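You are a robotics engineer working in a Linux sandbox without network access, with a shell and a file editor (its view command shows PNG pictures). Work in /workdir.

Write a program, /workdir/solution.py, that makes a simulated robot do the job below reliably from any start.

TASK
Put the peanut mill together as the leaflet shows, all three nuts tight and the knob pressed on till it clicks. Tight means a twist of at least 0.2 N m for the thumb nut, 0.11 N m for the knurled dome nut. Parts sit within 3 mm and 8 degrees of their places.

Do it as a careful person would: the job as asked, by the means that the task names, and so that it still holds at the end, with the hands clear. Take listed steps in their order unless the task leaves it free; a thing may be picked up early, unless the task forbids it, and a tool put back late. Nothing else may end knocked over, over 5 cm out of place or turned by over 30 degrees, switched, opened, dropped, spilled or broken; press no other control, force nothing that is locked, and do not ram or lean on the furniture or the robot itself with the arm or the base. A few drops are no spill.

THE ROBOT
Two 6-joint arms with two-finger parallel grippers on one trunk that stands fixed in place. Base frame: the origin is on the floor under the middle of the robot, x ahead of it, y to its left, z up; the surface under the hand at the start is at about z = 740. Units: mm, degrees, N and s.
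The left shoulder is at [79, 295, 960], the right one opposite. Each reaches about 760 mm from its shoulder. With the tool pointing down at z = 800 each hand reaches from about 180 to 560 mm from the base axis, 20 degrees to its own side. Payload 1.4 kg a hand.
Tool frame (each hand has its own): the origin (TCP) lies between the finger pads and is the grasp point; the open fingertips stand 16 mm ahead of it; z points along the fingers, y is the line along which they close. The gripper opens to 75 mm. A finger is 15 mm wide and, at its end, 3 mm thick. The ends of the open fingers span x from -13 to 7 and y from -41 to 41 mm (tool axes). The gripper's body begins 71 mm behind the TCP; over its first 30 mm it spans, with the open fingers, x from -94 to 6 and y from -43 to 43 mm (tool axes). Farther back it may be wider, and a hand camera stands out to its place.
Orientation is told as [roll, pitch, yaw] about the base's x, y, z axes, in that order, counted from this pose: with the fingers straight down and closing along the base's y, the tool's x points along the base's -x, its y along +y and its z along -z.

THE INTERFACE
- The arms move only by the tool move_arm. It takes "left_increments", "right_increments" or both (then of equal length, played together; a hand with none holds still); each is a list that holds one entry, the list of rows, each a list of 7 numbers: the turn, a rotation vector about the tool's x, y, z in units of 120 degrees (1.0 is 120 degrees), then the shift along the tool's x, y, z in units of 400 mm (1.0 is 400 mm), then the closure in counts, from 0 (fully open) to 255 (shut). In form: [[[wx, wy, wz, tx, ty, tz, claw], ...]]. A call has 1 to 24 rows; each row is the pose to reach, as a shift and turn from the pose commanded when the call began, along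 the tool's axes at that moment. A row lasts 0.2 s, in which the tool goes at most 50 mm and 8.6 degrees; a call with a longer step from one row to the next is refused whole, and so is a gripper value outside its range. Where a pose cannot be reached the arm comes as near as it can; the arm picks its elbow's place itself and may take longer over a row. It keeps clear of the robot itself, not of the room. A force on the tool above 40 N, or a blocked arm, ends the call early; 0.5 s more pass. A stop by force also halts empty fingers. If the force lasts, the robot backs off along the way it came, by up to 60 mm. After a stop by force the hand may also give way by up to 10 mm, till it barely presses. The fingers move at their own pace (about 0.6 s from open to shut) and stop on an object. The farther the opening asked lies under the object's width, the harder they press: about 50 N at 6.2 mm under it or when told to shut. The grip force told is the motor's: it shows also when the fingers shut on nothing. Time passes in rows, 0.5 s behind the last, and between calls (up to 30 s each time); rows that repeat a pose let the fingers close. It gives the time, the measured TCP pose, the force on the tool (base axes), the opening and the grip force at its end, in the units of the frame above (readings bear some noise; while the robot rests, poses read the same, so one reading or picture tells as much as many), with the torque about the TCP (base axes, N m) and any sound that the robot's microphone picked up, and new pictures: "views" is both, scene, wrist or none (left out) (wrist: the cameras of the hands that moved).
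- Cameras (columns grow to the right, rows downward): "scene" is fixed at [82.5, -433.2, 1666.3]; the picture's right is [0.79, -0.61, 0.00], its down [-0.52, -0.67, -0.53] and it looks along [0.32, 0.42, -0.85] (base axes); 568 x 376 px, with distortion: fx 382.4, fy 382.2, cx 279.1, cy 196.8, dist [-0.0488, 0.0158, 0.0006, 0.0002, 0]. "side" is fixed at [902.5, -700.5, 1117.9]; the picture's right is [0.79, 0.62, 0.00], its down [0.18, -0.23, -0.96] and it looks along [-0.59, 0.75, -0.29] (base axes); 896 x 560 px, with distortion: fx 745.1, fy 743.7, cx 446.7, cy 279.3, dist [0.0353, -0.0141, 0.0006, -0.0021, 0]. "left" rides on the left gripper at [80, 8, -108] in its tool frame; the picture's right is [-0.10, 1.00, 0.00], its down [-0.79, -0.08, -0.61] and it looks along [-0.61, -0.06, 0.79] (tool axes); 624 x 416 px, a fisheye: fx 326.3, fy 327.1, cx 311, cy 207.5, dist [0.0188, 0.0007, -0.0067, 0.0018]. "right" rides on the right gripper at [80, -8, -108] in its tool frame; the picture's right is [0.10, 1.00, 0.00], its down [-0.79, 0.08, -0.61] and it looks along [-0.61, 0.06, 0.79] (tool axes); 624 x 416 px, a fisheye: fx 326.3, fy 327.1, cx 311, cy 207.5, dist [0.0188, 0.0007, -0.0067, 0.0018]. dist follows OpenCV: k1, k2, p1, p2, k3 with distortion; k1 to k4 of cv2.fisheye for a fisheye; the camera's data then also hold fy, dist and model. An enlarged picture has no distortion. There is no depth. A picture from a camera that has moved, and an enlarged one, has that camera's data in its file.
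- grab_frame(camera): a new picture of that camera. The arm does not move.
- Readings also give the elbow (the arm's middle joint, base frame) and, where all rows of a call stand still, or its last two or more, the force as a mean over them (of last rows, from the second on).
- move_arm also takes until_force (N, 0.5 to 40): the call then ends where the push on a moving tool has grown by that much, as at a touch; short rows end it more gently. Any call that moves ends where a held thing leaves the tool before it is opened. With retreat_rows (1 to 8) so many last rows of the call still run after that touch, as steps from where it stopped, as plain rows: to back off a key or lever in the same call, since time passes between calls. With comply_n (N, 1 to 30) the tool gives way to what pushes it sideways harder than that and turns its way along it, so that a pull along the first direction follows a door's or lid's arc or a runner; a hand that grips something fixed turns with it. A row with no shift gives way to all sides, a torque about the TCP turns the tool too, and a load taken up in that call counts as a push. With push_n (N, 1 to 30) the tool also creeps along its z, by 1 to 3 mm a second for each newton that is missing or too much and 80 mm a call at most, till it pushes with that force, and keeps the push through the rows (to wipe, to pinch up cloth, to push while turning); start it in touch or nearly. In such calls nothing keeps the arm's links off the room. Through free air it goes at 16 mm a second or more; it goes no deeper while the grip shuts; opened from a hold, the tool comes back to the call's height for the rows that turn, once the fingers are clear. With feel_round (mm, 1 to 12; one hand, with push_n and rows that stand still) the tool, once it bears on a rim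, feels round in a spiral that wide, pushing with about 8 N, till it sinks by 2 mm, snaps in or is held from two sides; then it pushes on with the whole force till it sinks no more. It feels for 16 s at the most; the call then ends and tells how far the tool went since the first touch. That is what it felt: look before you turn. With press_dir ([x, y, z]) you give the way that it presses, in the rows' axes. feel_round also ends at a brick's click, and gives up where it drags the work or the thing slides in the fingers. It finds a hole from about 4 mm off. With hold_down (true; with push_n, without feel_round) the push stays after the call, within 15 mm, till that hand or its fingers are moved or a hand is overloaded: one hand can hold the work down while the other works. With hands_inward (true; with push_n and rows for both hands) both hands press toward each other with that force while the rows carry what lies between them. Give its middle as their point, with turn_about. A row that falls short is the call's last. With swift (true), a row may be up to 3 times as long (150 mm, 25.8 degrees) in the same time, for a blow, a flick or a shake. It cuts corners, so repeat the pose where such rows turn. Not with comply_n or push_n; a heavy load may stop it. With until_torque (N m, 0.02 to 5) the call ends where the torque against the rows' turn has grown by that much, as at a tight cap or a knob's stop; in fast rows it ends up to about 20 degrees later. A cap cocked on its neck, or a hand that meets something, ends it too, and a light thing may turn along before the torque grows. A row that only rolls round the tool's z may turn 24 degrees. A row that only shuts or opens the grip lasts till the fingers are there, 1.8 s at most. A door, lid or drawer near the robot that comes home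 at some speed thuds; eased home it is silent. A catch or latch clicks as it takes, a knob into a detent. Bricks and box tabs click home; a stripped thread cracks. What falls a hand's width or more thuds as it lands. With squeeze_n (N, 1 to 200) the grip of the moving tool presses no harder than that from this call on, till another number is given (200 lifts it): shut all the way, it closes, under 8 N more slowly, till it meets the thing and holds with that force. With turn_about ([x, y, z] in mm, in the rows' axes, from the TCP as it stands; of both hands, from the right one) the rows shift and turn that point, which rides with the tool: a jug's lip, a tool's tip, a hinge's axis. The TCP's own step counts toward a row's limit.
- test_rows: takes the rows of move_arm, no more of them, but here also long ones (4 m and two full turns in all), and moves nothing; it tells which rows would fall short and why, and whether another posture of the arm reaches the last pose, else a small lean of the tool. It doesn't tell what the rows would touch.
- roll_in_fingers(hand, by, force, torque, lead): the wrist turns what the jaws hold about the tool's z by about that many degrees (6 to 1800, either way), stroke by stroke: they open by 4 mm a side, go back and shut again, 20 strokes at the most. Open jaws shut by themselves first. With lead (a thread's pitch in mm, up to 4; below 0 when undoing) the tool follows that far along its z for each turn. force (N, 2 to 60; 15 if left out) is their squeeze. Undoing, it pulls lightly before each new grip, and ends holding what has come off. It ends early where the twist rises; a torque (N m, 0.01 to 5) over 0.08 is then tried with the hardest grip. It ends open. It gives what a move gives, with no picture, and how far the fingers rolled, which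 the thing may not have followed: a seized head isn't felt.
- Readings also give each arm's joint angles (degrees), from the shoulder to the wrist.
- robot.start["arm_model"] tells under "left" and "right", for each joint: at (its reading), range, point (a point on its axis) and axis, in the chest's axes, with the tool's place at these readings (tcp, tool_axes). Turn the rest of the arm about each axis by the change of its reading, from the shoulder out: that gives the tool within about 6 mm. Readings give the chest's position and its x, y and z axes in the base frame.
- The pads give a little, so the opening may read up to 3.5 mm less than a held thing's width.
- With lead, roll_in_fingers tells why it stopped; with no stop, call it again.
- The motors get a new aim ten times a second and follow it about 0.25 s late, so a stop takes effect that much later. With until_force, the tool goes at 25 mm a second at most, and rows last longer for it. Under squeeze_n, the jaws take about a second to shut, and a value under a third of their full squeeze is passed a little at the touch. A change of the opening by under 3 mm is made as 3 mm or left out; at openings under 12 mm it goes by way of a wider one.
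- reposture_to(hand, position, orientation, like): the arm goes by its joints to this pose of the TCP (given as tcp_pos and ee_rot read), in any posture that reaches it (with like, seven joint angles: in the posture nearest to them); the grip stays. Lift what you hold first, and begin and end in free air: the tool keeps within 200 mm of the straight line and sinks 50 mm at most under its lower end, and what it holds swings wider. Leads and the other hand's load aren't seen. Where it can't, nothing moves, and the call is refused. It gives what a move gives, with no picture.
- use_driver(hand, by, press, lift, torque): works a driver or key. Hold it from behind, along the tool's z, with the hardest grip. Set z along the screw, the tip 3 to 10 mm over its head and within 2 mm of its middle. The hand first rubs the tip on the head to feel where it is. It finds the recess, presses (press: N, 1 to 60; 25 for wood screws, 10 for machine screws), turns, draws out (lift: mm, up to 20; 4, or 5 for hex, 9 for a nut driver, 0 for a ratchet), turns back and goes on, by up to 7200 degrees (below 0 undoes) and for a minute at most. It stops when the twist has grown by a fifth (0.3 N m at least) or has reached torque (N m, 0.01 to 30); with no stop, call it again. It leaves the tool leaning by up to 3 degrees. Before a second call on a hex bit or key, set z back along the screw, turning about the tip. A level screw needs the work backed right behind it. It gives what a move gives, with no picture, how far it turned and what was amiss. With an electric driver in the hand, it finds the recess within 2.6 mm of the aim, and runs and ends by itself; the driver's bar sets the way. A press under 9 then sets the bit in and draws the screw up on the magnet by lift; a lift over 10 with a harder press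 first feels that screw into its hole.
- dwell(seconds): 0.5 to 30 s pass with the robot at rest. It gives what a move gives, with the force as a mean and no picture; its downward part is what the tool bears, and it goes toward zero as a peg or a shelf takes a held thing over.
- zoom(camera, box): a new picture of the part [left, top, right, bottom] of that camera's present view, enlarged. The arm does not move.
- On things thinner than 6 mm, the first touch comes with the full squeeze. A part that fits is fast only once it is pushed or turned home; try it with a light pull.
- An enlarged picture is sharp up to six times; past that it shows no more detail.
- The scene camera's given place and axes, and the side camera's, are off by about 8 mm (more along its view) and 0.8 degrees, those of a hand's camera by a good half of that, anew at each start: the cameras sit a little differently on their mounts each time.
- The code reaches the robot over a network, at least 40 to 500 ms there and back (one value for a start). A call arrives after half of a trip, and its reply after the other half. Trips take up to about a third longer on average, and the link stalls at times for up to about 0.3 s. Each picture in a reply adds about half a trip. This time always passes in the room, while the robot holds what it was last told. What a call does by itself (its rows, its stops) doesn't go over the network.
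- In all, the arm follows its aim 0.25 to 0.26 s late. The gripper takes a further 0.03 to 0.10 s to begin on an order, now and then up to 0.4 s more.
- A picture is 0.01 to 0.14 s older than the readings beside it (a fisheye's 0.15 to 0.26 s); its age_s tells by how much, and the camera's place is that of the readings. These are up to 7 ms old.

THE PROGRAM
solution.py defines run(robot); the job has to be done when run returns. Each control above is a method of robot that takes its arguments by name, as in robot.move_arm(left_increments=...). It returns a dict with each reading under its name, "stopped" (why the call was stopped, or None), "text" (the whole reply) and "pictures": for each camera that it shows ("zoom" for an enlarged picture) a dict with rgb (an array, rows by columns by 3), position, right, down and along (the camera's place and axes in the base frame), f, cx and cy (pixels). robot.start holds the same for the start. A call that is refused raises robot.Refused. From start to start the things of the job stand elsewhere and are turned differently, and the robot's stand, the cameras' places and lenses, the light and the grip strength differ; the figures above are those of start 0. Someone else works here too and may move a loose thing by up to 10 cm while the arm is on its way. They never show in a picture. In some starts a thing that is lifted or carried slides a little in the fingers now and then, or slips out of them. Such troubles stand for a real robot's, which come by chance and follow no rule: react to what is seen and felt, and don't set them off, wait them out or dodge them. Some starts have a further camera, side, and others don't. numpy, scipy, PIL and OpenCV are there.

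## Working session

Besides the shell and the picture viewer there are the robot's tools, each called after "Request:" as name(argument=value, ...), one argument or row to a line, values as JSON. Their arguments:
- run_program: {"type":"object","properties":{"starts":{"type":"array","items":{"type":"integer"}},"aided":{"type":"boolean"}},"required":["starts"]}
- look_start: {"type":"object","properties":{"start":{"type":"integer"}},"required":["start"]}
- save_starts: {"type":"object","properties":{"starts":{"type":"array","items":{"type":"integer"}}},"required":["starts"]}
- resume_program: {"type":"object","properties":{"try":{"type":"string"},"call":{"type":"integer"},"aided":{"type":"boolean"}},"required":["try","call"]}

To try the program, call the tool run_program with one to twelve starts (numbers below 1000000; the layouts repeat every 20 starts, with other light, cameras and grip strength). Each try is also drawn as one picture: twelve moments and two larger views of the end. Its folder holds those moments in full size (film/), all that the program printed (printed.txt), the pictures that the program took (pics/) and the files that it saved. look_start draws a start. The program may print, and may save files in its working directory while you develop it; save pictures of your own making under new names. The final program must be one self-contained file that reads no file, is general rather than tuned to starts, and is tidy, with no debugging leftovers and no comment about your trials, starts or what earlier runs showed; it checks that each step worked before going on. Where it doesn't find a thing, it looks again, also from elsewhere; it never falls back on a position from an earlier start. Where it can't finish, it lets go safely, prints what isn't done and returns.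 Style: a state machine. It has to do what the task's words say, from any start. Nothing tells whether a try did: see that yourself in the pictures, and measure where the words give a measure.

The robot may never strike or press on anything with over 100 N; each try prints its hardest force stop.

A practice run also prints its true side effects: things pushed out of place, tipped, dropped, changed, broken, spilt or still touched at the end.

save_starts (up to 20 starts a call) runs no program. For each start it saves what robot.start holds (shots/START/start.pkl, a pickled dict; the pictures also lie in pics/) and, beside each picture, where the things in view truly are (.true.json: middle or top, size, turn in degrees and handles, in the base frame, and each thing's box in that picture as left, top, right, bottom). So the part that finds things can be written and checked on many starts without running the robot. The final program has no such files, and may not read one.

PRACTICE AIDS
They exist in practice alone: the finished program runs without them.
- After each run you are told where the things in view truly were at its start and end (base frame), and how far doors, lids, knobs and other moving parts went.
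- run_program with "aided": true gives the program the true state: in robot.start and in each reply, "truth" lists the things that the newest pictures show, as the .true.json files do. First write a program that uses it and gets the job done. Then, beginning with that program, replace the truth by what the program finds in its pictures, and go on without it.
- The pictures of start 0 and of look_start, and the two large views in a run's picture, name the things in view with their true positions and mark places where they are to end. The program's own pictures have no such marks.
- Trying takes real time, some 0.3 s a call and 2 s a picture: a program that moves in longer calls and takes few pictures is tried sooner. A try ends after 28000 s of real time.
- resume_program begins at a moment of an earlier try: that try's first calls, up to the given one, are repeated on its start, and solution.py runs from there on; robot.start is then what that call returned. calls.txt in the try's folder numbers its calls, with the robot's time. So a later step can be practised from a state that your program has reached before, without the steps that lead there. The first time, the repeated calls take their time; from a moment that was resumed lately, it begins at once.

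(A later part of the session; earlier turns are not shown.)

```bash
cd /workdir/dev; cat src/f_scene.py src/j_work.py
```

```text
# ----------------------------------------------------------------------------
# What is known of the room, and ways through it.
# ----------------------------------------------------------------------------

TABLE = 740.0
WORKPLACE = np.array([520.0, -25.0, TABLE])
CHEST = Shape([Slab(-100, 125, 720, 1, 700, 905)] + [Slab(0, 115, 110, 1, 900, 1010, y) for y in (-300, 300)], pitch=30)
# Spaces that the arms keep out of: high by the wall, behind the boards, and low over the table till it is charted.
OVERHEAD = Shape([Slab(-200, 1200, 400, 1, 1170, 1500, 710)], pitch=60)
BEHIND = Shape([Slab(235, 600, 1600, 1, TABLE, TABLE + 300)], pitch=60)
UNCHARTED = Shape([Slab(200, 900, 1400, 1, TABLE, TABLE + 125)], pitch=60)


class Thing:
    """`T` is None while it is held or missing. `lift` is how far a fitted part is over its seat."""

    def __init__(self, name):
        self.name, self.kind = name, name if name in SHAPES else name.split()[-1]
        self.shape, self.T, self.lift = SHAPES[self.kind], None, 0.0
        self.brought = self.fitted = self.done = name == "stand"

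    @property
    def middle(self):
        return apply(self.T, self.shape.middle)


def resting(shape, R, point, height=TABLE + 9):
    """The pose in which a shape rests at a height, with its middle over a point."""
    return pose(R, [*(point - R @ shape.middle)[:2], height - (shape.rim @ R[2]).min()])


def carried(T, balls):
    return np.c_[apply(T, balls[:, :3]), balls[:, 3]]


def arm_balls(arm, T):
    """Balls that cover the forearm and the wrist when the tool is at a pose."""
    elbow, wrist, _ = arm.links(arm.solve(T))
    centres = np.vstack([np.linspace(elbow, wrist[:3, 3], 5), apply(wrist, [(0, 0, WRIST), (-60, 0, WRIST)])])
    return np.c_[centres, np.full(len(centres), 44.0)]


def room(balls, bodies, enough=40.0):
    """The smallest gap between balls and (shape, pose) pairs or the table, up to `enough`."""
    least = min(enough, (balls[:, 2] - balls[:, 3]).min() - TABLE)
    for shape, T in bodies:
        local = apply(inv(T), balls[:, :3])
        near = np.maximum(shape.low - local, local - shape.high).max(1) - balls[:, 3] < least + 4
        if near.any():
            least = min(least, (shape.distance(local[near]) - balls[near, 3]).min())
    return least


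class Balls:
    """Balls as an obstacle."""

    def __init__(self, balls):
        self.balls = balls
        self.low, self.high = (balls[:, :3] - balls[:, 3:]).min(0), (balls[:, :3] + balls[:, 3:]).max(0)

    def distance(self, P):
        return (cdist(P, self.balls[:, :3]) - self.balls[:, 3]).min(1)


def arm_body(arm, T, opening=FULL_OPENING):
    """An arm as an obstacle for the other one."""
    hand = gripper_balls(round(opening))
    hand = np.vstack([hand[:-13:9], hand[-13:]]) + [0, 0, 0, 12]
    return Balls(np.vstack([carried(T, hand), arm_balls(arm, T) + [0, 0, 0, 12]])), np.eye(4)


class Scene:
    def __init__(self, robot):
        self.robot = robot
        self.arms = [Arm(robot, "left"), Arm(robot, "right")]
        self.things = {name: Thing(name) for name in ("stand", "left board", "right board", *SEATS)}
        self.stand, *self.boards = list(self.things.values())[:3]
        self.furniture = [(shape, np.eye(4)) for shape in (CHEST, OVERHEAD, UNCHARTED)]

    def charted(self):
        self.furniture[-1] = BEHIND, pose(p=[self.between_boards[0], 0, 0])

    def other(self, arm):
        return self.arms[arm is self.arms[0]]

    @property
    def between_boards(self):
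        return np.mean([board.T[:3, 3] for board in self.boards], axis=0)

    @property
    def clicked(self):
        return any(arm.clicked for arm in self.arms)

    @property
    def mill(self):
        return [thing for thing in self.things.values() if thing.fitted]

    def bodies(self, *left_out):
        return [(t.shape, t.T) for t in self.things.values() if t.T is not None and t not in left_out]

    def obstacles(self, arm, *left_out):
        other = self.other(arm)
        load = [(other.held.shape, other.T @ other.grip)] if other.held and other.held not in left_out else []
        return self.bodies(*left_out) + self.furniture + [arm_body(other, other.T, other.opening)] + load

    def clearance(self, arm, T, obstacles, opening=None, loaded=True):
        """The gap round an arm, with what it holds, at a pose."""
        balls = [carried(T, gripper_balls(round(opening or arm.opening))), arm_balls(arm, T)]
        if arm.held and loaded:
            balls.append(carried(T @ arm.grip, arm.held.shape.balls))
        return room(np.vstack(balls), obstacles)

    def raised(self, arm, T, height):
        """A posture over a pose, drawn back as far as the arm's reach demands."""
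        if height <= T[2, 3]:
            return arm.joints_for(T)
        T = shifted(T, UP * (height - T[2, 3]))
        back = -unit((T[:3, 3] - arm.shoulder) * [1, 1, 0])
        return next((arm.joints_for(shifted(T, back * d)) for d in (0, 15, -15, 30, -30, 60, -60, 100, 150)
                     if arm.slack(shifted(T, back * d)) > 0), None)

    def passable(self, arm, route, obstacles, ends, margin):
        """Whether a route keeps the margin, which may shrink toward the gaps that its two ends have."""
        for here, there in zip(route, route[1:]):
            distance, angle = gap(arm.pose_at(here), arm.pose_at(there))
            count = int(max(distance / 16, angle / (6 * DEG))) + 1
            for k in sorted(range(1, count + 1), key=lambda k: k * 0.618 % 1):
                T = arm.pose_at(here + (there - here) * k / count)
                needed = min([margin] + [least - 1.5 + 0.12 * gap(T, end)[0] for end, least in ends])
                if self.clearance(arm, T, obstacles) < needed:
                    return False
        return True

    def route(self, arm, goal):
        obstacles = self.obstacles(arm)
        ends = [(T, self.clearance(arm, T, obstacles)) for T in (arm.T, goal)]
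        lowest = min(arm.T[2, 3], goal[2, 3])
        detours = [[], [arm.joints_for(rest_pose(arm))]]
        for margin, detour, height in product((20, 9), detours, [0, *np.arange(lowest + 40, 1090, 40)]):
            vias = [self.raised(arm, T, height) for T in (arm.T, goal)]
            if any(q is None for q in vias):
                continue
            route = [arm.q, vias[0], *detour, vias[1], arm.joints_for(goal)]
            route = [q for q, after in zip(route, route[1:]) if norm(q - after) > 0.01] + route[-1:]
            if self.passable(arm, route, obstacles, ends, margin):
                return route[1:] or route
        return None

    def travel(self, arm, goal):
        arm.bias = np.eye(4)
        if not arm.held:
            arm.trim = np.zeros(6)
        if gap(arm.T, goal)[0] < 6 and gap(arm.T, goal)[1] < 2 * DEG:
            return
        route, other = self.route(arm, goal), self.other(arm)
        if not route and not other.hold and (aside := self.route(other, rest_pose(other))):
            other.sweep(aside, 42.0)
            route = self.route(arm, goal)
        if not route:
            raise Trouble(f"no free way for the {arm.name} arm")
        arm.sweep(route, 28.0 if arm.held else 42.0)

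    def park(self):
        for arm in sorted(self.arms, key=lambda arm: -arm.T[2, 3]):
            self.travel(arm, rest_pose(arm))


def rest_pose(arm):
    return pose(tool_axes(0, 20 * DEG), [340, 370 * arm.side, 980])
# ----------------------------------------------------------------------------
# Handling the parts.
# ----------------------------------------------------------------------------


def held_shape(arm):
    return Squashed(arm.held.shape, min(arm.opening / arm.hold.width, 1)) if arm.held.kind == "seal" else arm.held.shape


class Gauge:
    """One look at the mill, and at what the first of the arms holds, that updates all their poses."""

    def __init__(self, scene, arms, centre, radius, reach=3.0):
        self.scene, self.arms, self.arm = scene, arms, arms[0]
        self.views = [snap(scene, arm, centre, radius) for arm in arms]
        self.mill = scene.mill
        self.fit(reach)
        if self.arm.held and self.agreement[self.arm.held] < 0.87:
            _, T = hunt(self.views, held_shape(self.arm), self.arm.T @ self.arm.grip, 9, (7, 3.5, 2), scene.bodies())
            self.arm.grip = inv(self.arm.T) @ T
            self.fit(1.8)

    def fit(self, reach):
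        for arm, view in zip(self.arms, self.views):
            view.frame.__init__(arm.T, *PLAY, home=inv(arm.bias) @ arm.T)
        stand = Frame(self.scene.stand.T, np.array([0, 0, 0.1]) * DEG * reach, np.array([0.3, 0.3, 0]) * reach)
        frames = {t: Frame(t.T, (3 if t.kind == "crank" else 0.4) * DEG, [0.4, 0.4, 0.8 if t.lift else 0.3],
                           stand, home=design_pose(self.scene, t)) for t in self.mill} | {self.scene.stand: stand}
        placed = [(thing.shape, frame) for thing, frame in frames.items()]
        if held := self.arm.held:
            frames[held] = Frame(self.arm.T @ self.arm.grip, 2 * DEG, 1.5, self.views[0].frame, apply(self.arm.T, 10 * UP))
            placed.append((held_shape(self.arm), frames[held]))
        matches = fit(self.views, placed, [r for r in (9, 6, 3, 1.8, 1) if r <= reach], self.scene.bodies(*self.mill))
        self.agreement = {thing: agreement(matches, frame) for thing, frame in frames.items()}
        for arm, view in zip(self.arms, self.views):
            arm.seen_at(view.frame.T)
            view.frame.__init__(arm.T)
        for thing in self.mill:
            thing.T = frames[thing].T
        if held:
            self.arm.grip = inv(self.arm.T) @ frames[held].T


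def close_look(scene, arm, thing):
    """Measures a loose part from near by."""
    view = snap(scene, arm, thing.middle, thing.shape.radius + 14)
    others = scene.bodies(thing)
    start = search([view], thing.shape, [thing.T], (9, 9, 0), 0.6 * thing.shape.pitch, others)[0][1]
    flat = abs(thing.T[2, 2]) > 0.9999
    frame = Frame(start, np.array([0.4, 0.4, 3] if flat else [2, 2, 2]) * DEG, [5, 5, 0.4 if flat else 1], pivot=thing.middle)
    if agreement(fit([view], [(thing.shape, frame)], (3, 1.8, 1), others)) < 0.55:
        thing.T = None
        raise Trouble(f"the {thing.name} is not where it was")
    thing.T = frame.T
    arm.seen_at(view.frame.T)


def grip_on(arm, hold, name, squeeze=None):
    """Shuts the fingers, and checks that they have met something as wide as they should."""
    arm.hold = hold
    arm.jaws(hold.shut, squeeze or hold.squeeze)
    if not hold.fits(arm.opening):
        raise Trouble(f"the fingers did not close on the {name}")


def on_mill(scene, thing, T):
    """Whether a part at pose T is already on its way down to its seat."""
    offset = (T - seat_pose(scene, thing))[:3, 3]
    return thing.brought and norm(offset[:2]) < 10 and offset[2] < SEATS[thing.name].hover


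def pick(scene, thing, grasp):
    arm, hold = grasp.arm, grasp.hold
    scene.travel(scene.other(arm), rest_pose(scene.other(arm)))
    arm.jaws(grasp.opening if hold.inside else max(grasp.opening, 45))
    scene.travel(arm, backed(thing.T @ grasp.tool, 45, hold))
    close_look(scene, arm, thing)
    if arm.opening > grasp.opening + 3:
        arm.jaws(grasp.opening)
    goal = thing.T @ grasp.tool
    arm.settle(backed(goal, 22, hold), 1.2, 2.0, 1.5 * DEG, tries=3)
    arm.hold, place, thing.T = hold, thing.T, None
    arm.settle(goal, 0.8, 1.0, 1.5 * DEG, step=8, tries=4)
    grip_on(arm, hold, thing.name)
    arm.held, arm.grip = thing, inv(arm.T) @ place
    arm.grip[1, 3] -= apply(arm.grip, hold.point)[1]
    if thing.kind == "seal":
        arm.grip = arm.grip @ pose(rz(heading(arm.grip[1]) - np.pi / 2))
    if not on_mill(scene, thing, place):
        arm.line(shifted(goal, 32 * UP), 7)
        arm.make_up(arm.miss(shifted(goal, 32 * UP)))


def hover(scene, grasp):
    """Carries the held part to over its seat, and brings the other camera to watch from the side."""
    arm, thing, seat = grasp.arm, grasp.arm.held, SEATS[grasp.arm.held.name]
    if not on_mill(scene, thing, arm.T @ arm.grip):
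        locate_stand(scene, scene.other(arm))
        scene.travel(arm, seat_pose(scene, thing, seat.hover + 6, grasp.spin) @ grasp.tool)
    thing.brought, mouth = True, seat_pose(scene, thing, seat.entry)[:3, 3]
    look_from(scene, scene.other(arm), mouth, arm.side * 55 * DEG)
    Gauge(scene, [arm, scene.other(arm)], mouth, 115, reach=9)


class Insertion:
    """Brings the held part down onto its seat."""

    def __init__(self, scene, grasp):
        self.scene, self.arm, self.thing = scene, grasp.arm, grasp.arm.held
        self.seat, self.rest = SEATS[self.thing.name], grasp.rest
        own = heading(upright(self.arm.T @ self.arm.grip)[:, 0]) - heading(scene.stand.T[:, 0])
        self.spin = grasp.spin if self.seat.keyed else own

    def goal(self, lift, turn=0.0):
        return seat_pose(self.scene, self.thing, lift, self.spin + turn) @ inv(self.arm.grip)

    @property
    def lift(self):
        return (self.arm.T @ self.arm.grip - seat_pose(self.scene, self.thing))[2, 3]

    def look(self):
        centre = (self.arm.T @ self.arm.grip)[:3, 3]
        gauge = Gauge(self.scene, [self.arm, self.scene.other(self.arm)], centre, min(self.thing.shape.radius + 25, 105))
        if gauge.agreement[self.thing] < 0.4:
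            raise Trouble(f"the {self.thing.name} does not show in the fingers")

    def align(self, lift):
        angle = (0.3 if self.seat.keyed else 0.7) * DEG
        for _ in range(3):
            self.arm.settle(self.goal(lift), 0.5, 1.5, angle, step=10, tries=4)
            self.look()
            miss = self.arm.miss(self.goal(lift))
            if norm(miss[3:5]) < 1.2 and norm(miss[:3]) < 2 * angle:
                return

    def lower(self, free):
        """Goes down till the part is at rest or held back. Over the lift `free`, nothing guides it."""
        aim = self.lift
        while self.lift > self.rest + 0.7 and self.lift - aim < 5:
            aim -= 3 if self.lift > free - 3 else np.clip(self.lift - self.rest, 3, 9)
            self.arm.line(self.goal(aim), 3)
            if self.lift > free + 0.5:
                self.arm.make_up(self.arm.miss(self.goal(aim)), height=False)

    def wiggle(self, radius):
        goal = self.goal(self.lift - 5)
        circle = [shifted(goal, rz(a)[:, 0] * radius * min(a / 4, 1)) for a in np.arange(1, 13) * np.pi / 3]
        self.arm.follow(circle + [goal] * 2)

    def twist(self):
        """Turns to and fro till the flats meet."""
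        lift = self.lift
        for there in (36, -36):
            turns = np.linspace(0, there * DEG, 8)
            self.arm.follow([self.goal(lift - 5, turn) for turn in [*turns, *turns[::-1]]])
            if self.lift < lift - 2:
                return

    def point_toward(self, side):
        """Turns the seated part toward the left (1) or the right (-1), as far as the arm can with ease."""
        missing, turns = wrap((side < 0) * np.pi - self.spin), [0.0]
        obstacles = self.scene.obstacles(self.arm, *self.scene.mill)
        for turn in missing * eased(abs(missing) / (6 * DEG)):
            if comfort(self.arm, self.goal(0, turn), backed(self.goal(0, turn), 50)) < 0.35:
                break
            if self.scene.clearance(self.arm, self.goal(0, turn), obstacles) < 25:
                break
            turns.append(turn)
        self.arm.follow([self.goal(-1, turn) for turn in turns])

    def run(self):
        free = min(self.seat.entry, self.lift - 2)
        if self.lift > self.seat.clear > 0:
            self.arm.settle(self.goal(self.seat.hover), 1.5, 4, 2 * DEG)
        for attempt in range(6):
            self.align(free + 3.5)
            self.lower(free)
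            while self.lift > self.rest + 2:
                free = self.lift
                if self.thing.kind == "crank" and free < self.seat.entry - 5:
                    self.twist()
                elif attempt or free < self.seat.entry - 5:
                    self.wiggle(2.5)
                if self.lift > free - 1.5:
                    break
                self.lower(free)
            else:
                return
        raise Trouble(f"the {self.thing.name} does not go onto its seat")


def release(arm, spare=14):
    """Lets go, and draws the hand back."""
    hold = arm.hold
    arm.relax()
    if arm.held:
        arm.held.T = arm.T @ arm.grip
    arm.held = arm.grip = None
    arm.jaws(hold.opening(spare) if hold.inside else max(hold.opening(spare), arm.opening + 6))
    arm.hold = None
    arm.line(backed(arm.T, 50, hold), 12)


def set_down(scene, arm, place):
    """Brings the held part to a pose on the table. It may topple there, so it is measured anew."""
    thing, goal = arm.held, place @ inv(arm.grip)
    if on_mill(scene, thing, arm.T @ arm.grip):
        arm.line(shifted(arm.T, UP * (seat_pose(scene, thing, SEATS[thing.name].hover + 8) - arm.T @ arm.grip)[2, 3]), 4)
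    scene.travel(arm, shifted(goal, 35 * UP))
    arm.settle(shifted(goal, 10 * UP), 2, 2, 2 * DEG, step=8, tries=2)
    arm.settle(goal, 2, 1, 2 * DEG, step=4, tries=2)
    release(arm, 8)
    point, thing.T, thing.brought = thing.middle, None, False
    inspect(scene, arm, thing, point)


def seated(scene, arms, thing, lift, fall):
    """Measures a part on the mill, which may be up to `fall` too high. Returns whether it is `lift` over its seat."""
    yaw = heading(scene.stand.T[:, 0] if thing.T is None else upright(thing.T)[:, 0])
    wanted = pose(rz(yaw), seat_pose(scene, thing, lift)[:3, 3])
    thing.T, thing.fitted = wanted, False
    views = Gauge(scene, arms, thing.middle + UP * fall / 2, thing.shape.radius + fall / 2 + 25).views
    score, T = hunt(views, thing.shape, wanted, (4, 4, fall + 8), (5, 2.5), scene.bodies(thing))
    thing.fitted = score > 0.6 and gap(T, wanted)[0] < 2.2 + 2 * (lift > 0) and angle_between(T[:3, 2], UP) < 7 * DEG
    thing.T, thing.lift = T if score > 0.6 else None, lift
    return thing.fitted


def seen_seated(scene, thing, lift, attempt=0):
    """Like `seated`, with both cameras brought to the sides of the mill."""
    turn, zenith = VIEWPOINTS[attempt % len(VIEWPOINTS)]
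    for arm in scene.arms:
        look_from(scene, arm, seat_pose(scene, thing, 10)[:3, 3], -arm.side * (45 + turn) * DEG, (zenith + 12) * DEG, 290)
    Gauge(scene, scene.arms, apply(scene.stand.T, 80 * UP), 125, reach=6)
    return seated(scene, scene.arms, thing, lift, SEATS[thing.name].entry - lift)


def drag_post(scene, arm, post, pivot, goal):
    """Slides the stand by one post, in an arc about the other."""
    hold, obstacles = HOLDS["post"], scene.obstacles(arm)
    swing, reach = wrap(heading(goal - pivot) - heading(post - pivot)), norm(goal - pivot) / norm(post - pivot)
    shifts = [pivot + rz(swing * t) @ (post - pivot) * (1 + (reach - 1) * t) - post for t in eased(norm(goal - post) / 8)]
    options = []
    for yaw, tilt in product(range(-90, 91, 15), (35, 45, 55)):
        T = shifted(hold.tool(yaw * DEG, tilt * DEG), post)
        ease = comfort(arm, T, backed(T, 60), shifted(T, shifts[-1]))
        if ease > 0 and min(scene.clearance(arm, backed(T, d), obstacles, 42) for d in (0, 20, 40, 60)) > 6:
            options.append((4 * ease - abs(arm.joints_for(T)[5]) - tilt / 50, T))
    if not options:
        return False
    T = max(options, key=lambda option: option[0])[1]
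    arm.jaws(42)
    scene.travel(arm, backed(T, 60))
    arm.settle(T, 2, 4, 2 * DEG)
    grip_on(arm, hold, "stand's post")
    arm.follow([shifted(T, shift) for shift in shifts])
    end, lead = shifted(T, shifts[-1]), np.zeros(3)
    for _ in range(3):
        miss = arm.miss(end)[3:] * [1, 1, 0]
        if norm(miss) > 8 and norm(lead) < 35:
            lead += unit(miss) * min(0.8 * norm(miss), 20)
            arm.line(shifted(end, lead), 6)
    way = (arm.T - T)[:3, 3] * [1, 1, 0]
    scene.stand.T = shifted(about(post, rz(heading(post + way - pivot) - heading(post - pivot))), way) @ scene.stand.T
    release(arm, 26)
    return True


def stand_goal(scene):
    """A place for the stand, crosswise between the boards, that both arms reach well and that is clear of the parts."""
    x, y, _ = scene.between_boards
    best = np.array([max(x - 110, 410), np.clip(-20, y - 40, y + 40), TABLE])
    points = np.vstack([apply(T, shape.rim) for shape, T in scene.bodies(scene.stand)])
    goals = [pose(rz(np.pi / 2), best + shift) for shift in shift_grid((30, 60, 0), 10) + [30, 0, 0]]
    plate = scene.stand.shape.bodies[0]
    return max(goals, key=lambda T: min(plate.flat_distance(apply(inv(T), points)).min(), 40) - gap(T, pose(p=best))[0] / 2)


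def position_stand(scene):
    """Slides the empty stand to where both hands can work on it."""
    stand, ends = scene.stand, [[POST_X, 0, 0], [-POST_X, 0, 0]]
    goals = apply(stand_goal(scene), ends)
    for move in range(8):
        stand.T = stand.T if stand.T[1, 0] > 0 else stand.T @ pose(rz(np.pi))
        posts = apply(stand.T, ends)
        misses = norm(goals - posts, axis=1)
        if misses.max() < 25 + 2 * move:
            return
        scene.park()
        order = np.argsort(posts[:, 0] if misses.min() > 25 and not move else -misses)
        for k, crossed, share in product(order, (0, 1), (1, 0.5)):
            arm = scene.arms[k ^ crossed]
            if drag_post(scene, arm, posts[k], posts[1 - k], posts[k] + share * (goals[k] - posts[k])):
                locate_stand(scene, arm, moved=True)
                break
    raise Trouble("the stand cannot be brought within reach")
```

```bash
cd /workdir/dev; cat src/k_fasten.py src/l_job.py
```

```text
# ----------------------------------------------------------------------------
# Screwing and pressing.
# ----------------------------------------------------------------------------


class Screwing:
    """Runs a thumb nut down its thread, stroke by stroke: the hand swings round the nut's axis."""

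    PITCH = 1.25
    TORQUE = 0.36  # N m, safely over the 0.2 that count as tight

    def __init__(self, scene, arm, thing, beside=()):
        self.scene, self.arm, self.thing, self.hold = scene, arm, thing, HOLDS[thing.kind]
        self.opening, obstacles = self.hold.opening(14), [*scene.obstacles(arm, thing), *beside]
        self.score, self.tilt, self.first, self.last = max(self.arcs(obstacles), default=(0, 0, 0, 0))
        self.yaw = (self.first + self.last) / 2

    def tool(self, yaw, tilt=None, sink=0.0):
        return shifted(self.hold.tool(yaw, tilt or self.tilt), self.thing.T[:3, 3] - UP * sink)

    def arcs(self, obstacles):
        """The strokes that the arm has room for: (score, tilt, first yaw, last yaw)."""
        yaws = heading(self.thing.T[:3, 3] - self.arm.shoulder) + np.arange(70, -71, -10) * DEG
        for tilt in np.array([14, 20, 26, 32, 40]) * DEG:
            poses = [self.tool(yaw, tilt, self.thing.lift) for yaw in yaws]
            ease = [comfort(self.arm, T) * (self.scene.clearance(self.arm, T, obstacles, self.opening) > 0.5) for T in poses]
            for a, b in combinations(range(len(yaws)), 2):
                if b - a > 5 and min(ease[a:b + 1]) > 0:
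                    yield (b - a) * min(ease[a:b + 1]) ** 2 * (1 - tilt), tilt, yaws[a], yaws[b]

    def look(self):
        Gauge(self.scene, [self.arm], self.thing.middle, 60)

    def swing(self, yaw, step, force=0.0, **options):
        yaws = self.yaw + (yaw - self.yaw) * eased(abs(yaw - self.yaw) / step)
        stopped = self.arm.play([self.arm.bearing(self.tool(a), force) for a in yaws], **options)
        self.yaw = yaw + wrap(heading(self.arm.T[:, 1]) - np.pi / 2 - yaw) if stopped else yaw
        return stopped

    def regrip(self, squeeze, look):
        self.arm.jaws(self.opening)
        self.swing(self.first, 16 * DEG, swift=True)
        if look:
            self.look()
        if norm(self.arm.miss(self.tool(self.first))[3:]) > 2:
            self.arm.settle(self.tool(self.first), 1.5, 1.5, 3 * DEG, tries=3)
        grip_on(self.arm, self.hold, self.thing.name, squeeze)

    def spin(self, stroke):
        """One quick stroke with a light grip. Returns whether the nut seemed to hold back."""
        self.regrip(14, look=stroke % 6 == 5)
        stopped = self.swing(self.last, 7.5 * DEG, 1.0 if stroke < 3 else 0.3, until_torque=0.12)
        way = min(self.PITCH * (self.first - self.yaw) / (2 * np.pi), self.thing.lift)
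        self.thing.lift, self.thing.T = self.thing.lift - way, shifted(self.thing.T, -way * UP)
        return stopped

    def wrench(self):
        """One slow stroke with the hardest grip. Returns whether it reached the torque."""
        self.regrip(200, look=False)
        return self.swing(self.first - 36 * DEG, 1.7 * DEG, until_torque=self.TORQUE)

    def tighten(self):
        return self.wrench() and self.wrench()

    def run(self):
        if not self.score:
            raise Trouble(f"there is no room to turn the {self.thing.name}")
        self.arm.jaws(self.opening)
        self.scene.travel(self.arm, backed(self.tool(self.yaw), 45))
        self.look()
        self.arm.settle(self.tool(self.yaw), 1.0, 1.5, 2 * DEG, step=10, tries=3)
        turns = self.thing.lift / self.PITCH + 4
        for stroke in range(int(turns * 2 * np.pi / (self.first - self.last))):
            if (self.spin(stroke) or self.thing.lift == 0) and self.tighten():
                return release(self.arm)
        raise Trouble(f"the {self.thing.name} does not get tight")


class DomeScrewing(Screwing):
    """The crank's small hexagon slips at about 0.1 N m, so the hand also leans on the nut to brake the shaft."""

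    PITCH = 1.0
    TORQUE = 0.14  # N m, over the 0.11 that count as tight
    LIMIT = 0.24

    def wrench(self, torque=TORQUE):
        self.regrip(200, look=False)
        force = min(24, *(self.arm.strength(self.tool(yaw)) for yaw in (self.first, self.first - 60 * DEG)))
        self.arm.glide(self.arm.bearing(self.tool(self.yaw), force), 6)
        reached = self.swing(self.first - 60 * DEG, 2.8 * DEG, force, until_torque=torque)
        if not reached:
            self.arm.line(self.tool(self.yaw), 8)
        return reached

    def tighten(self):
        if not self.wrench():
            return False
        for _ in range(3):
            self.wrench(self.LIMIT)
        return True


def pin_grips(scene, arm, tilts, turn=0.0):
    """The ways to hold the crank's pin, or the knob on it, through a turn: (comfort, yaw, tilt)."""
    crank, knob = scene.things["crank"], scene.things["knob"]
    hold = HOLDS["knob" if knob.fitted else "pin"]
    swing = about(crank.T[:3, 3], rz(turn))
    before, after = scene.obstacles(arm), scene.obstacles(arm, crank, knob)
    for yaw, tilt in product(np.arange(-100, 101, 10) * DEG, np.array(tilts) * DEG):
        poses = [backed(pin_tool(scene, yaw, tilt), d) for d in (0, 20, 45)]
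        ease = comfort(arm, *poses, *(swing @ poses))
        if ease > 0.1 and all(min(scene.clearance(arm, T, before, hold.opening(22)),
                                  scene.clearance(arm, swing @ T, after, hold.opening(22))) > 2 for T in poses):
            yield ease, yaw, tilt


def pin_tool(scene, yaw, tilt):
    hold = HOLDS["knob" if scene.things["knob"].fitted else "pin"]
    return shifted(hold.tool(yaw, tilt), seat_pose(scene, scene.things["knob"])[:3, 3])


def take_pin(scene, arm, yaw, tilt):
    """Takes hold of the crank's pin, or of the knob on it."""
    hold = HOLDS["knob" if scene.things["knob"].fitted else "pin"]
    arm.jaws(hold.opening(22))
    scene.travel(arm, backed(pin_tool(scene, yaw, tilt), 45))
    Gauge(scene, [arm], scene.things["crank"].middle, 70)
    arm.settle(pin_tool(scene, yaw, tilt), 1.2, 1.5, 2 * DEG, step=10, tries=4)
    grip_on(arm, hold, "crank's handle")


def find_crank(scene):
    """Measures with both cameras which way the crank points."""
    crank, knob = scene.things["crank"], scene.things["knob"]
    hub = crank.T[:3, 3]
    for arm in scene.arms:
        look_from(scene, arm, hub, -arm.side * 40 * DEG, 60 * DEG, 300)
    views, others = Gauge(scene, scene.arms, hub, 100).views, scene.bodies(crank, knob)
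    poses = [pose(rz(yaw * DEG) @ ry(2 * DEG), hub) for yaw in range(0, 360, 4)]
    score, T = hunt(views, crank.shape, search(views, crank.shape, poses, 2, 1.6, others)[0][1], 4, (3.5, 2), others)
    if score < 0.6:
        raise Trouble("the crank does not show on the shaft")
    crank.T = T
    if knob.fitted:
        knob.T = T @ pose(p=[PIN_X, 0, SEATS["knob"].z + knob.lift])


def crank_turn(scene, side):
    """The turn that is missing till the crank points along the stand, to the left (1) or the right (-1)."""
    return wrap(heading(side * scene.stand.T[:, 0]) - heading(scene.things["crank"].T[:, 0]))


def turn_crank(scene, side, tolerance):
    for _ in range(6):
        find_crank(scene)
        missing = crank_turn(scene, side)
        if abs(missing) < tolerance:
            return
        scene.park()
        options = [(4 * share + 2 * ease, missing * share, arm, yaw, tilt) for share, arm in product((1, 0.6, 0.3), scene.arms)
                   for ease, yaw, tilt in pin_grips(scene, arm, (30, 45), missing * share)]
        if not options:
            break
        _, turn, arm, yaw, tilt = max(options, key=lambda option: option[0])
        take_pin(scene, arm, yaw, tilt)
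        hub, start = scene.things["crank"].T[:3, 3], pin_tool(scene, yaw, tilt)
        arm.follow([about(hub, rz(turn * t)) @ start for t in eased(abs(turn) / (4 * DEG))])
        arm.settle(about(hub, rz(turn)) @ start, 2, 4, 4 * DEG, tries=2)
        release(arm, 18)
    raise Trouble("the crank does not line up with the stand")


def crank_hand(scene):
    """The arm that is farther from the mill; the crank is to point its way."""
    return max(scene.arms, key=lambda arm: norm(arm.shoulder - scene.stand.middle))


def tighten_nut(scene, nut):
    scene.park()
    max((Screwing(scene, arm, nut) for arm in scene.arms), key=lambda screwing: screwing.score).run()


def tighten_dome(scene, dome):
    """The shaft turns freely, so one hand holds the crank while the nearer one turns the nut."""
    helper = crank_hand(scene)
    turn_crank(scene, helper.side, 25 * DEG)
    scene.park()
    inward, options = heading(-scene.things["crank"].T[:, 0]), []
    for ease, yaw, tilt in pin_grips(scene, helper, (60, 70, 80)):
        if abs(wrap(yaw - inward)) < 42 * DEG:
            body = arm_body(helper, pin_tool(scene, yaw, tilt), 16)
            options.append((DomeScrewing(scene, scene.other(helper), dome, [body]).score + min(2 * ease, 1), yaw, tilt))
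    if not options:
        raise Trouble("no hand can hold the crank")
    take_pin(scene, helper, *max(options)[1:])
    DomeScrewing(scene, scene.other(helper), dome).run()
    scene.travel(scene.other(helper), rest_pose(scene.other(helper)))
    release(helper, 18)


def press_knob(scene, knob):
    """Presses ever harder, with the hand steep, where the wrist gives least, till the knob clicks."""
    scene.park()
    options = [(2 * ease - 5 * tilt - abs(wrap(yaw - heading(knob.middle - arm.shoulder))), arm, yaw, tilt)
               for arm in scene.arms for ease, yaw, tilt in pin_grips(scene, arm, range(10, 41, 5))]
    if not options:
        raise Trouble("no hand can press the knob")
    _, arm, yaw, tilt = max(options, key=lambda option: option[0])
    take_pin(scene, arm, yaw, tilt)
    goal = arm.T
    for force in range(6, 31, 3):
        here = shifted(goal, UP * (arm.T - goal)[2, 3])
        if force < arm.strength(here):
            arm.glide(arm.bearing(here, force), 4)
        else:
            way = (arm.bearing(here, 20) - arm.bearing(here, 12))[:3, 3]
            arm.play([arm.command] * 8, push_n=force, press_dir=unit(way @ arm.command[:3, :3]).tolist())
        if scene.clicked or (goal - arm.T)[2, 3] > 24:
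            break
    arm.line(shifted(goal, 2 * UP), 8)
    release(arm, 18)
    if not scene.clicked:
        raise Trouble("the knob did not click")
# ----------------------------------------------------------------------------
# The job, as a state machine.
# ----------------------------------------------------------------------------

# The parts that are laid out on each side, those that are easiest to tell first.
SIDES = {
    "left": ("seal", "left nut", "deck", "shaft", "ring", "cup", "auger"),
    "right": ("hopper", "spacer", "lid", "knob", "right nut", "crank", "dome"),
}
FASTENINGS = {"nut": tighten_nut, "dome": tighten_dome, "knob": press_knob}
SETBACKS_PER_STEP = 8


class State(Enum):
    CHOOSE = auto()
    CALIBRATE = auto()
    FIND = auto()
    POSITION = auto()
    PICK = auto()
    SET_DOWN = auto()
    INSERT = auto()
    CHECK = auto()
    FASTEN = auto()
    ALIGN = auto()
    RECOVER = auto()
    FINISH = auto()
    DONE = auto()


class Job:
    """Each state is the method of that name, and returns the next state. Any trouble leads to RECOVER."""

    def __init__(self, robot):
        self.scene, self.troubles = Scene(robot), (Trouble, robot.Refused)
        self.parts = [self.scene.things[name] for name in SEATS]
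        self.calibrated = self.positioned = self.aligned = False
        self.grasp, self.setbacks = None, Counter()

    def run(self):
        state = State.CHOOSE
        while state is not State.DONE:
            try:
                state = getattr(self, state.name.lower())()
            except self.troubles as trouble:
                print(f"{state.name}: {trouble}")
                self.setbacks[self.step] += 1
                state = State.RECOVER if self.attempt < SETBACKS_PER_STEP else State.FINISH

    @property
    def part(self):
        """The first part in the leaflet's order that is not done."""
        return next((part for part in self.parts if not part.done), None)

    @property
    def step(self):
        return self.calibrated, self.positioned, self.part

    @property
    def attempt(self):
        return self.setbacks[self.step]

    def choose(self):
        if not self.calibrated:
            return State.CALIBRATE
        if any(arm.held for arm in self.scene.arms):
            return State.INSERT if self.grasp.stopover is None else State.SET_DOWN
        if any(part.T is None for part in self.parts):
            return State.FIND
        if not self.positioned:
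            return State.POSITION
        if self.part:
            return State.FASTEN if self.part.fitted else State.PICK
        return State.FINISH if self.aligned else State.ALIGN

    def calibrate(self):
        scene, sightings = self.scene, []
        scene.stand.T = None
        for arm in scene.arms:
            arm.errors = arm.prior.copy()
        for arm in scene.arms[::-1 if self.attempt % 2 else 1]:
            scene.park()
            look_from(scene, arm, WORKPLACE, -arm.side * (32 - 8 * self.attempt) * DEG, 45 * DEG, 400)
            calibrate_camera(scene, arm)
            sight_stand(scene, arm, sightings, self.attempt)
        self.calibrated = True
        return State.CHOOSE

    def find(self):
        """Looks for missing parts: on the mill if they have been there, then on their side, then on the other."""
        scene, part = self.scene, self.part
        if part.T is None and part.brought:
            seen_seated(scene, part, SEATS[part.name].loose, self.attempt)
        rounds = [(arm, arm) for arm in scene.arms] + [(arm, scene.other(arm)) for arm in scene.arms if self.attempt > 1]
        for arm, side in rounds:
            missing = [scene.things[name] for name in SIDES[side.name] if scene.things[name].T is None]
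            if missing:
                find_things(scene, arm, missing, self.attempt)
        if missing := [part.name for part in self.parts if part.T is None]:
            raise Trouble("not found: " + ", ".join(missing))
        scene.charted()
        return State.CHOOSE

    def position(self):
        position_stand(self.scene)
        self.positioned = True
        return State.CHOOSE

    def pick(self):
        self.grasp = plan_grasp(self.scene, self.part, self.attempt)
        pick(self.scene, self.part, self.grasp)
        for arm in self.scene.arms:
            arm.clicked = False
        return State.CHOOSE

    def set_down(self):
        set_down(self.scene, self.grasp.arm, self.grasp.stopover)
        return State.CHOOSE

    def insert(self):
        hover(self.scene, self.grasp)
        insertion = Insertion(self.scene, self.grasp)
        insertion.run()
        if self.part.kind == "crank":
            insertion.point_toward(crank_hand(self.scene).side)
        release(self.grasp.arm, 12)
        return State.CHECK

    def check(self):
        scene, part, arm, loose = self.scene, self.part, self.grasp.arm, SEATS[self.part.name].loose
        fall = max((part.T - seat_pose(scene, part, loose))[2, 3], 0)
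        if not (seated(scene, [arm, scene.other(arm)], part, loose, fall) or seen_seated(scene, part, loose)):
            raise Trouble(f"the {part.name} does not sit in its place")
        return State.FASTEN

    def fasten(self):
        part = self.part
        if part.kind in FASTENINGS:
            FASTENINGS[part.kind](self.scene, part)
            if not any(seen_seated(self.scene, part, 0.0, attempt) for attempt in range(2)):
                raise Trouble(f"the {part.name} has not gone all the way down")
        part.done = True
        return State.CHOOSE

    def align(self):
        turn_crank(self.scene, np.sign(self.scene.things["crank"].T[1, 0]), 4 * DEG)
        self.aligned = True
        return State.CHOOSE

    def recover(self):
        """Frees the hands, but for a part that is still well held, and checks that the stand has not moved."""
        scene = self.scene
        for arm in scene.arms:
            if arm.held and not arm.hold.fits(arm.opening):
                arm.held = arm.grip = None
            if arm.held:
                arm.relax()
                if self.attempt % 3 == 0:
                    self.grasp.stopover = resting_place(scene, arm.held, self.grasp)
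            elif arm.hold:
                release(arm)
        if self.calibrated and not any(arm.held for arm in scene.arms):
            scene.park()
            locate_stand(scene, scene.arms[self.attempt % 2])
        return State.CHOOSE

    def finish(self):
        """Clears the hands, and tells what is not done."""
        scene = self.scene
        for arm in sorted(scene.arms, key=lambda arm: bool(arm.hold)):
            try:
                if arm.held and not on_mill(scene, arm.held, arm.T @ arm.grip):
                    set_down(scene, arm, resting_place(scene, arm.held, self.grasp))
                if arm.hold:
                    release(arm)
                scene.travel(arm, rest_pose(arm))
            except self.troubles as trouble:
                print(f"The {arm.name} hand is not clear: {trouble}")
        left = [part.name for part in self.parts if not part.done] + ["lining up the crank"] * (not self.aligned)
        print("Not done: " + ", ".join(left) if left else "The mill is assembled.")
        return State.DONE


def run(robot):
    cv2.setNumThreads(1)
    Job(robot).run()
```

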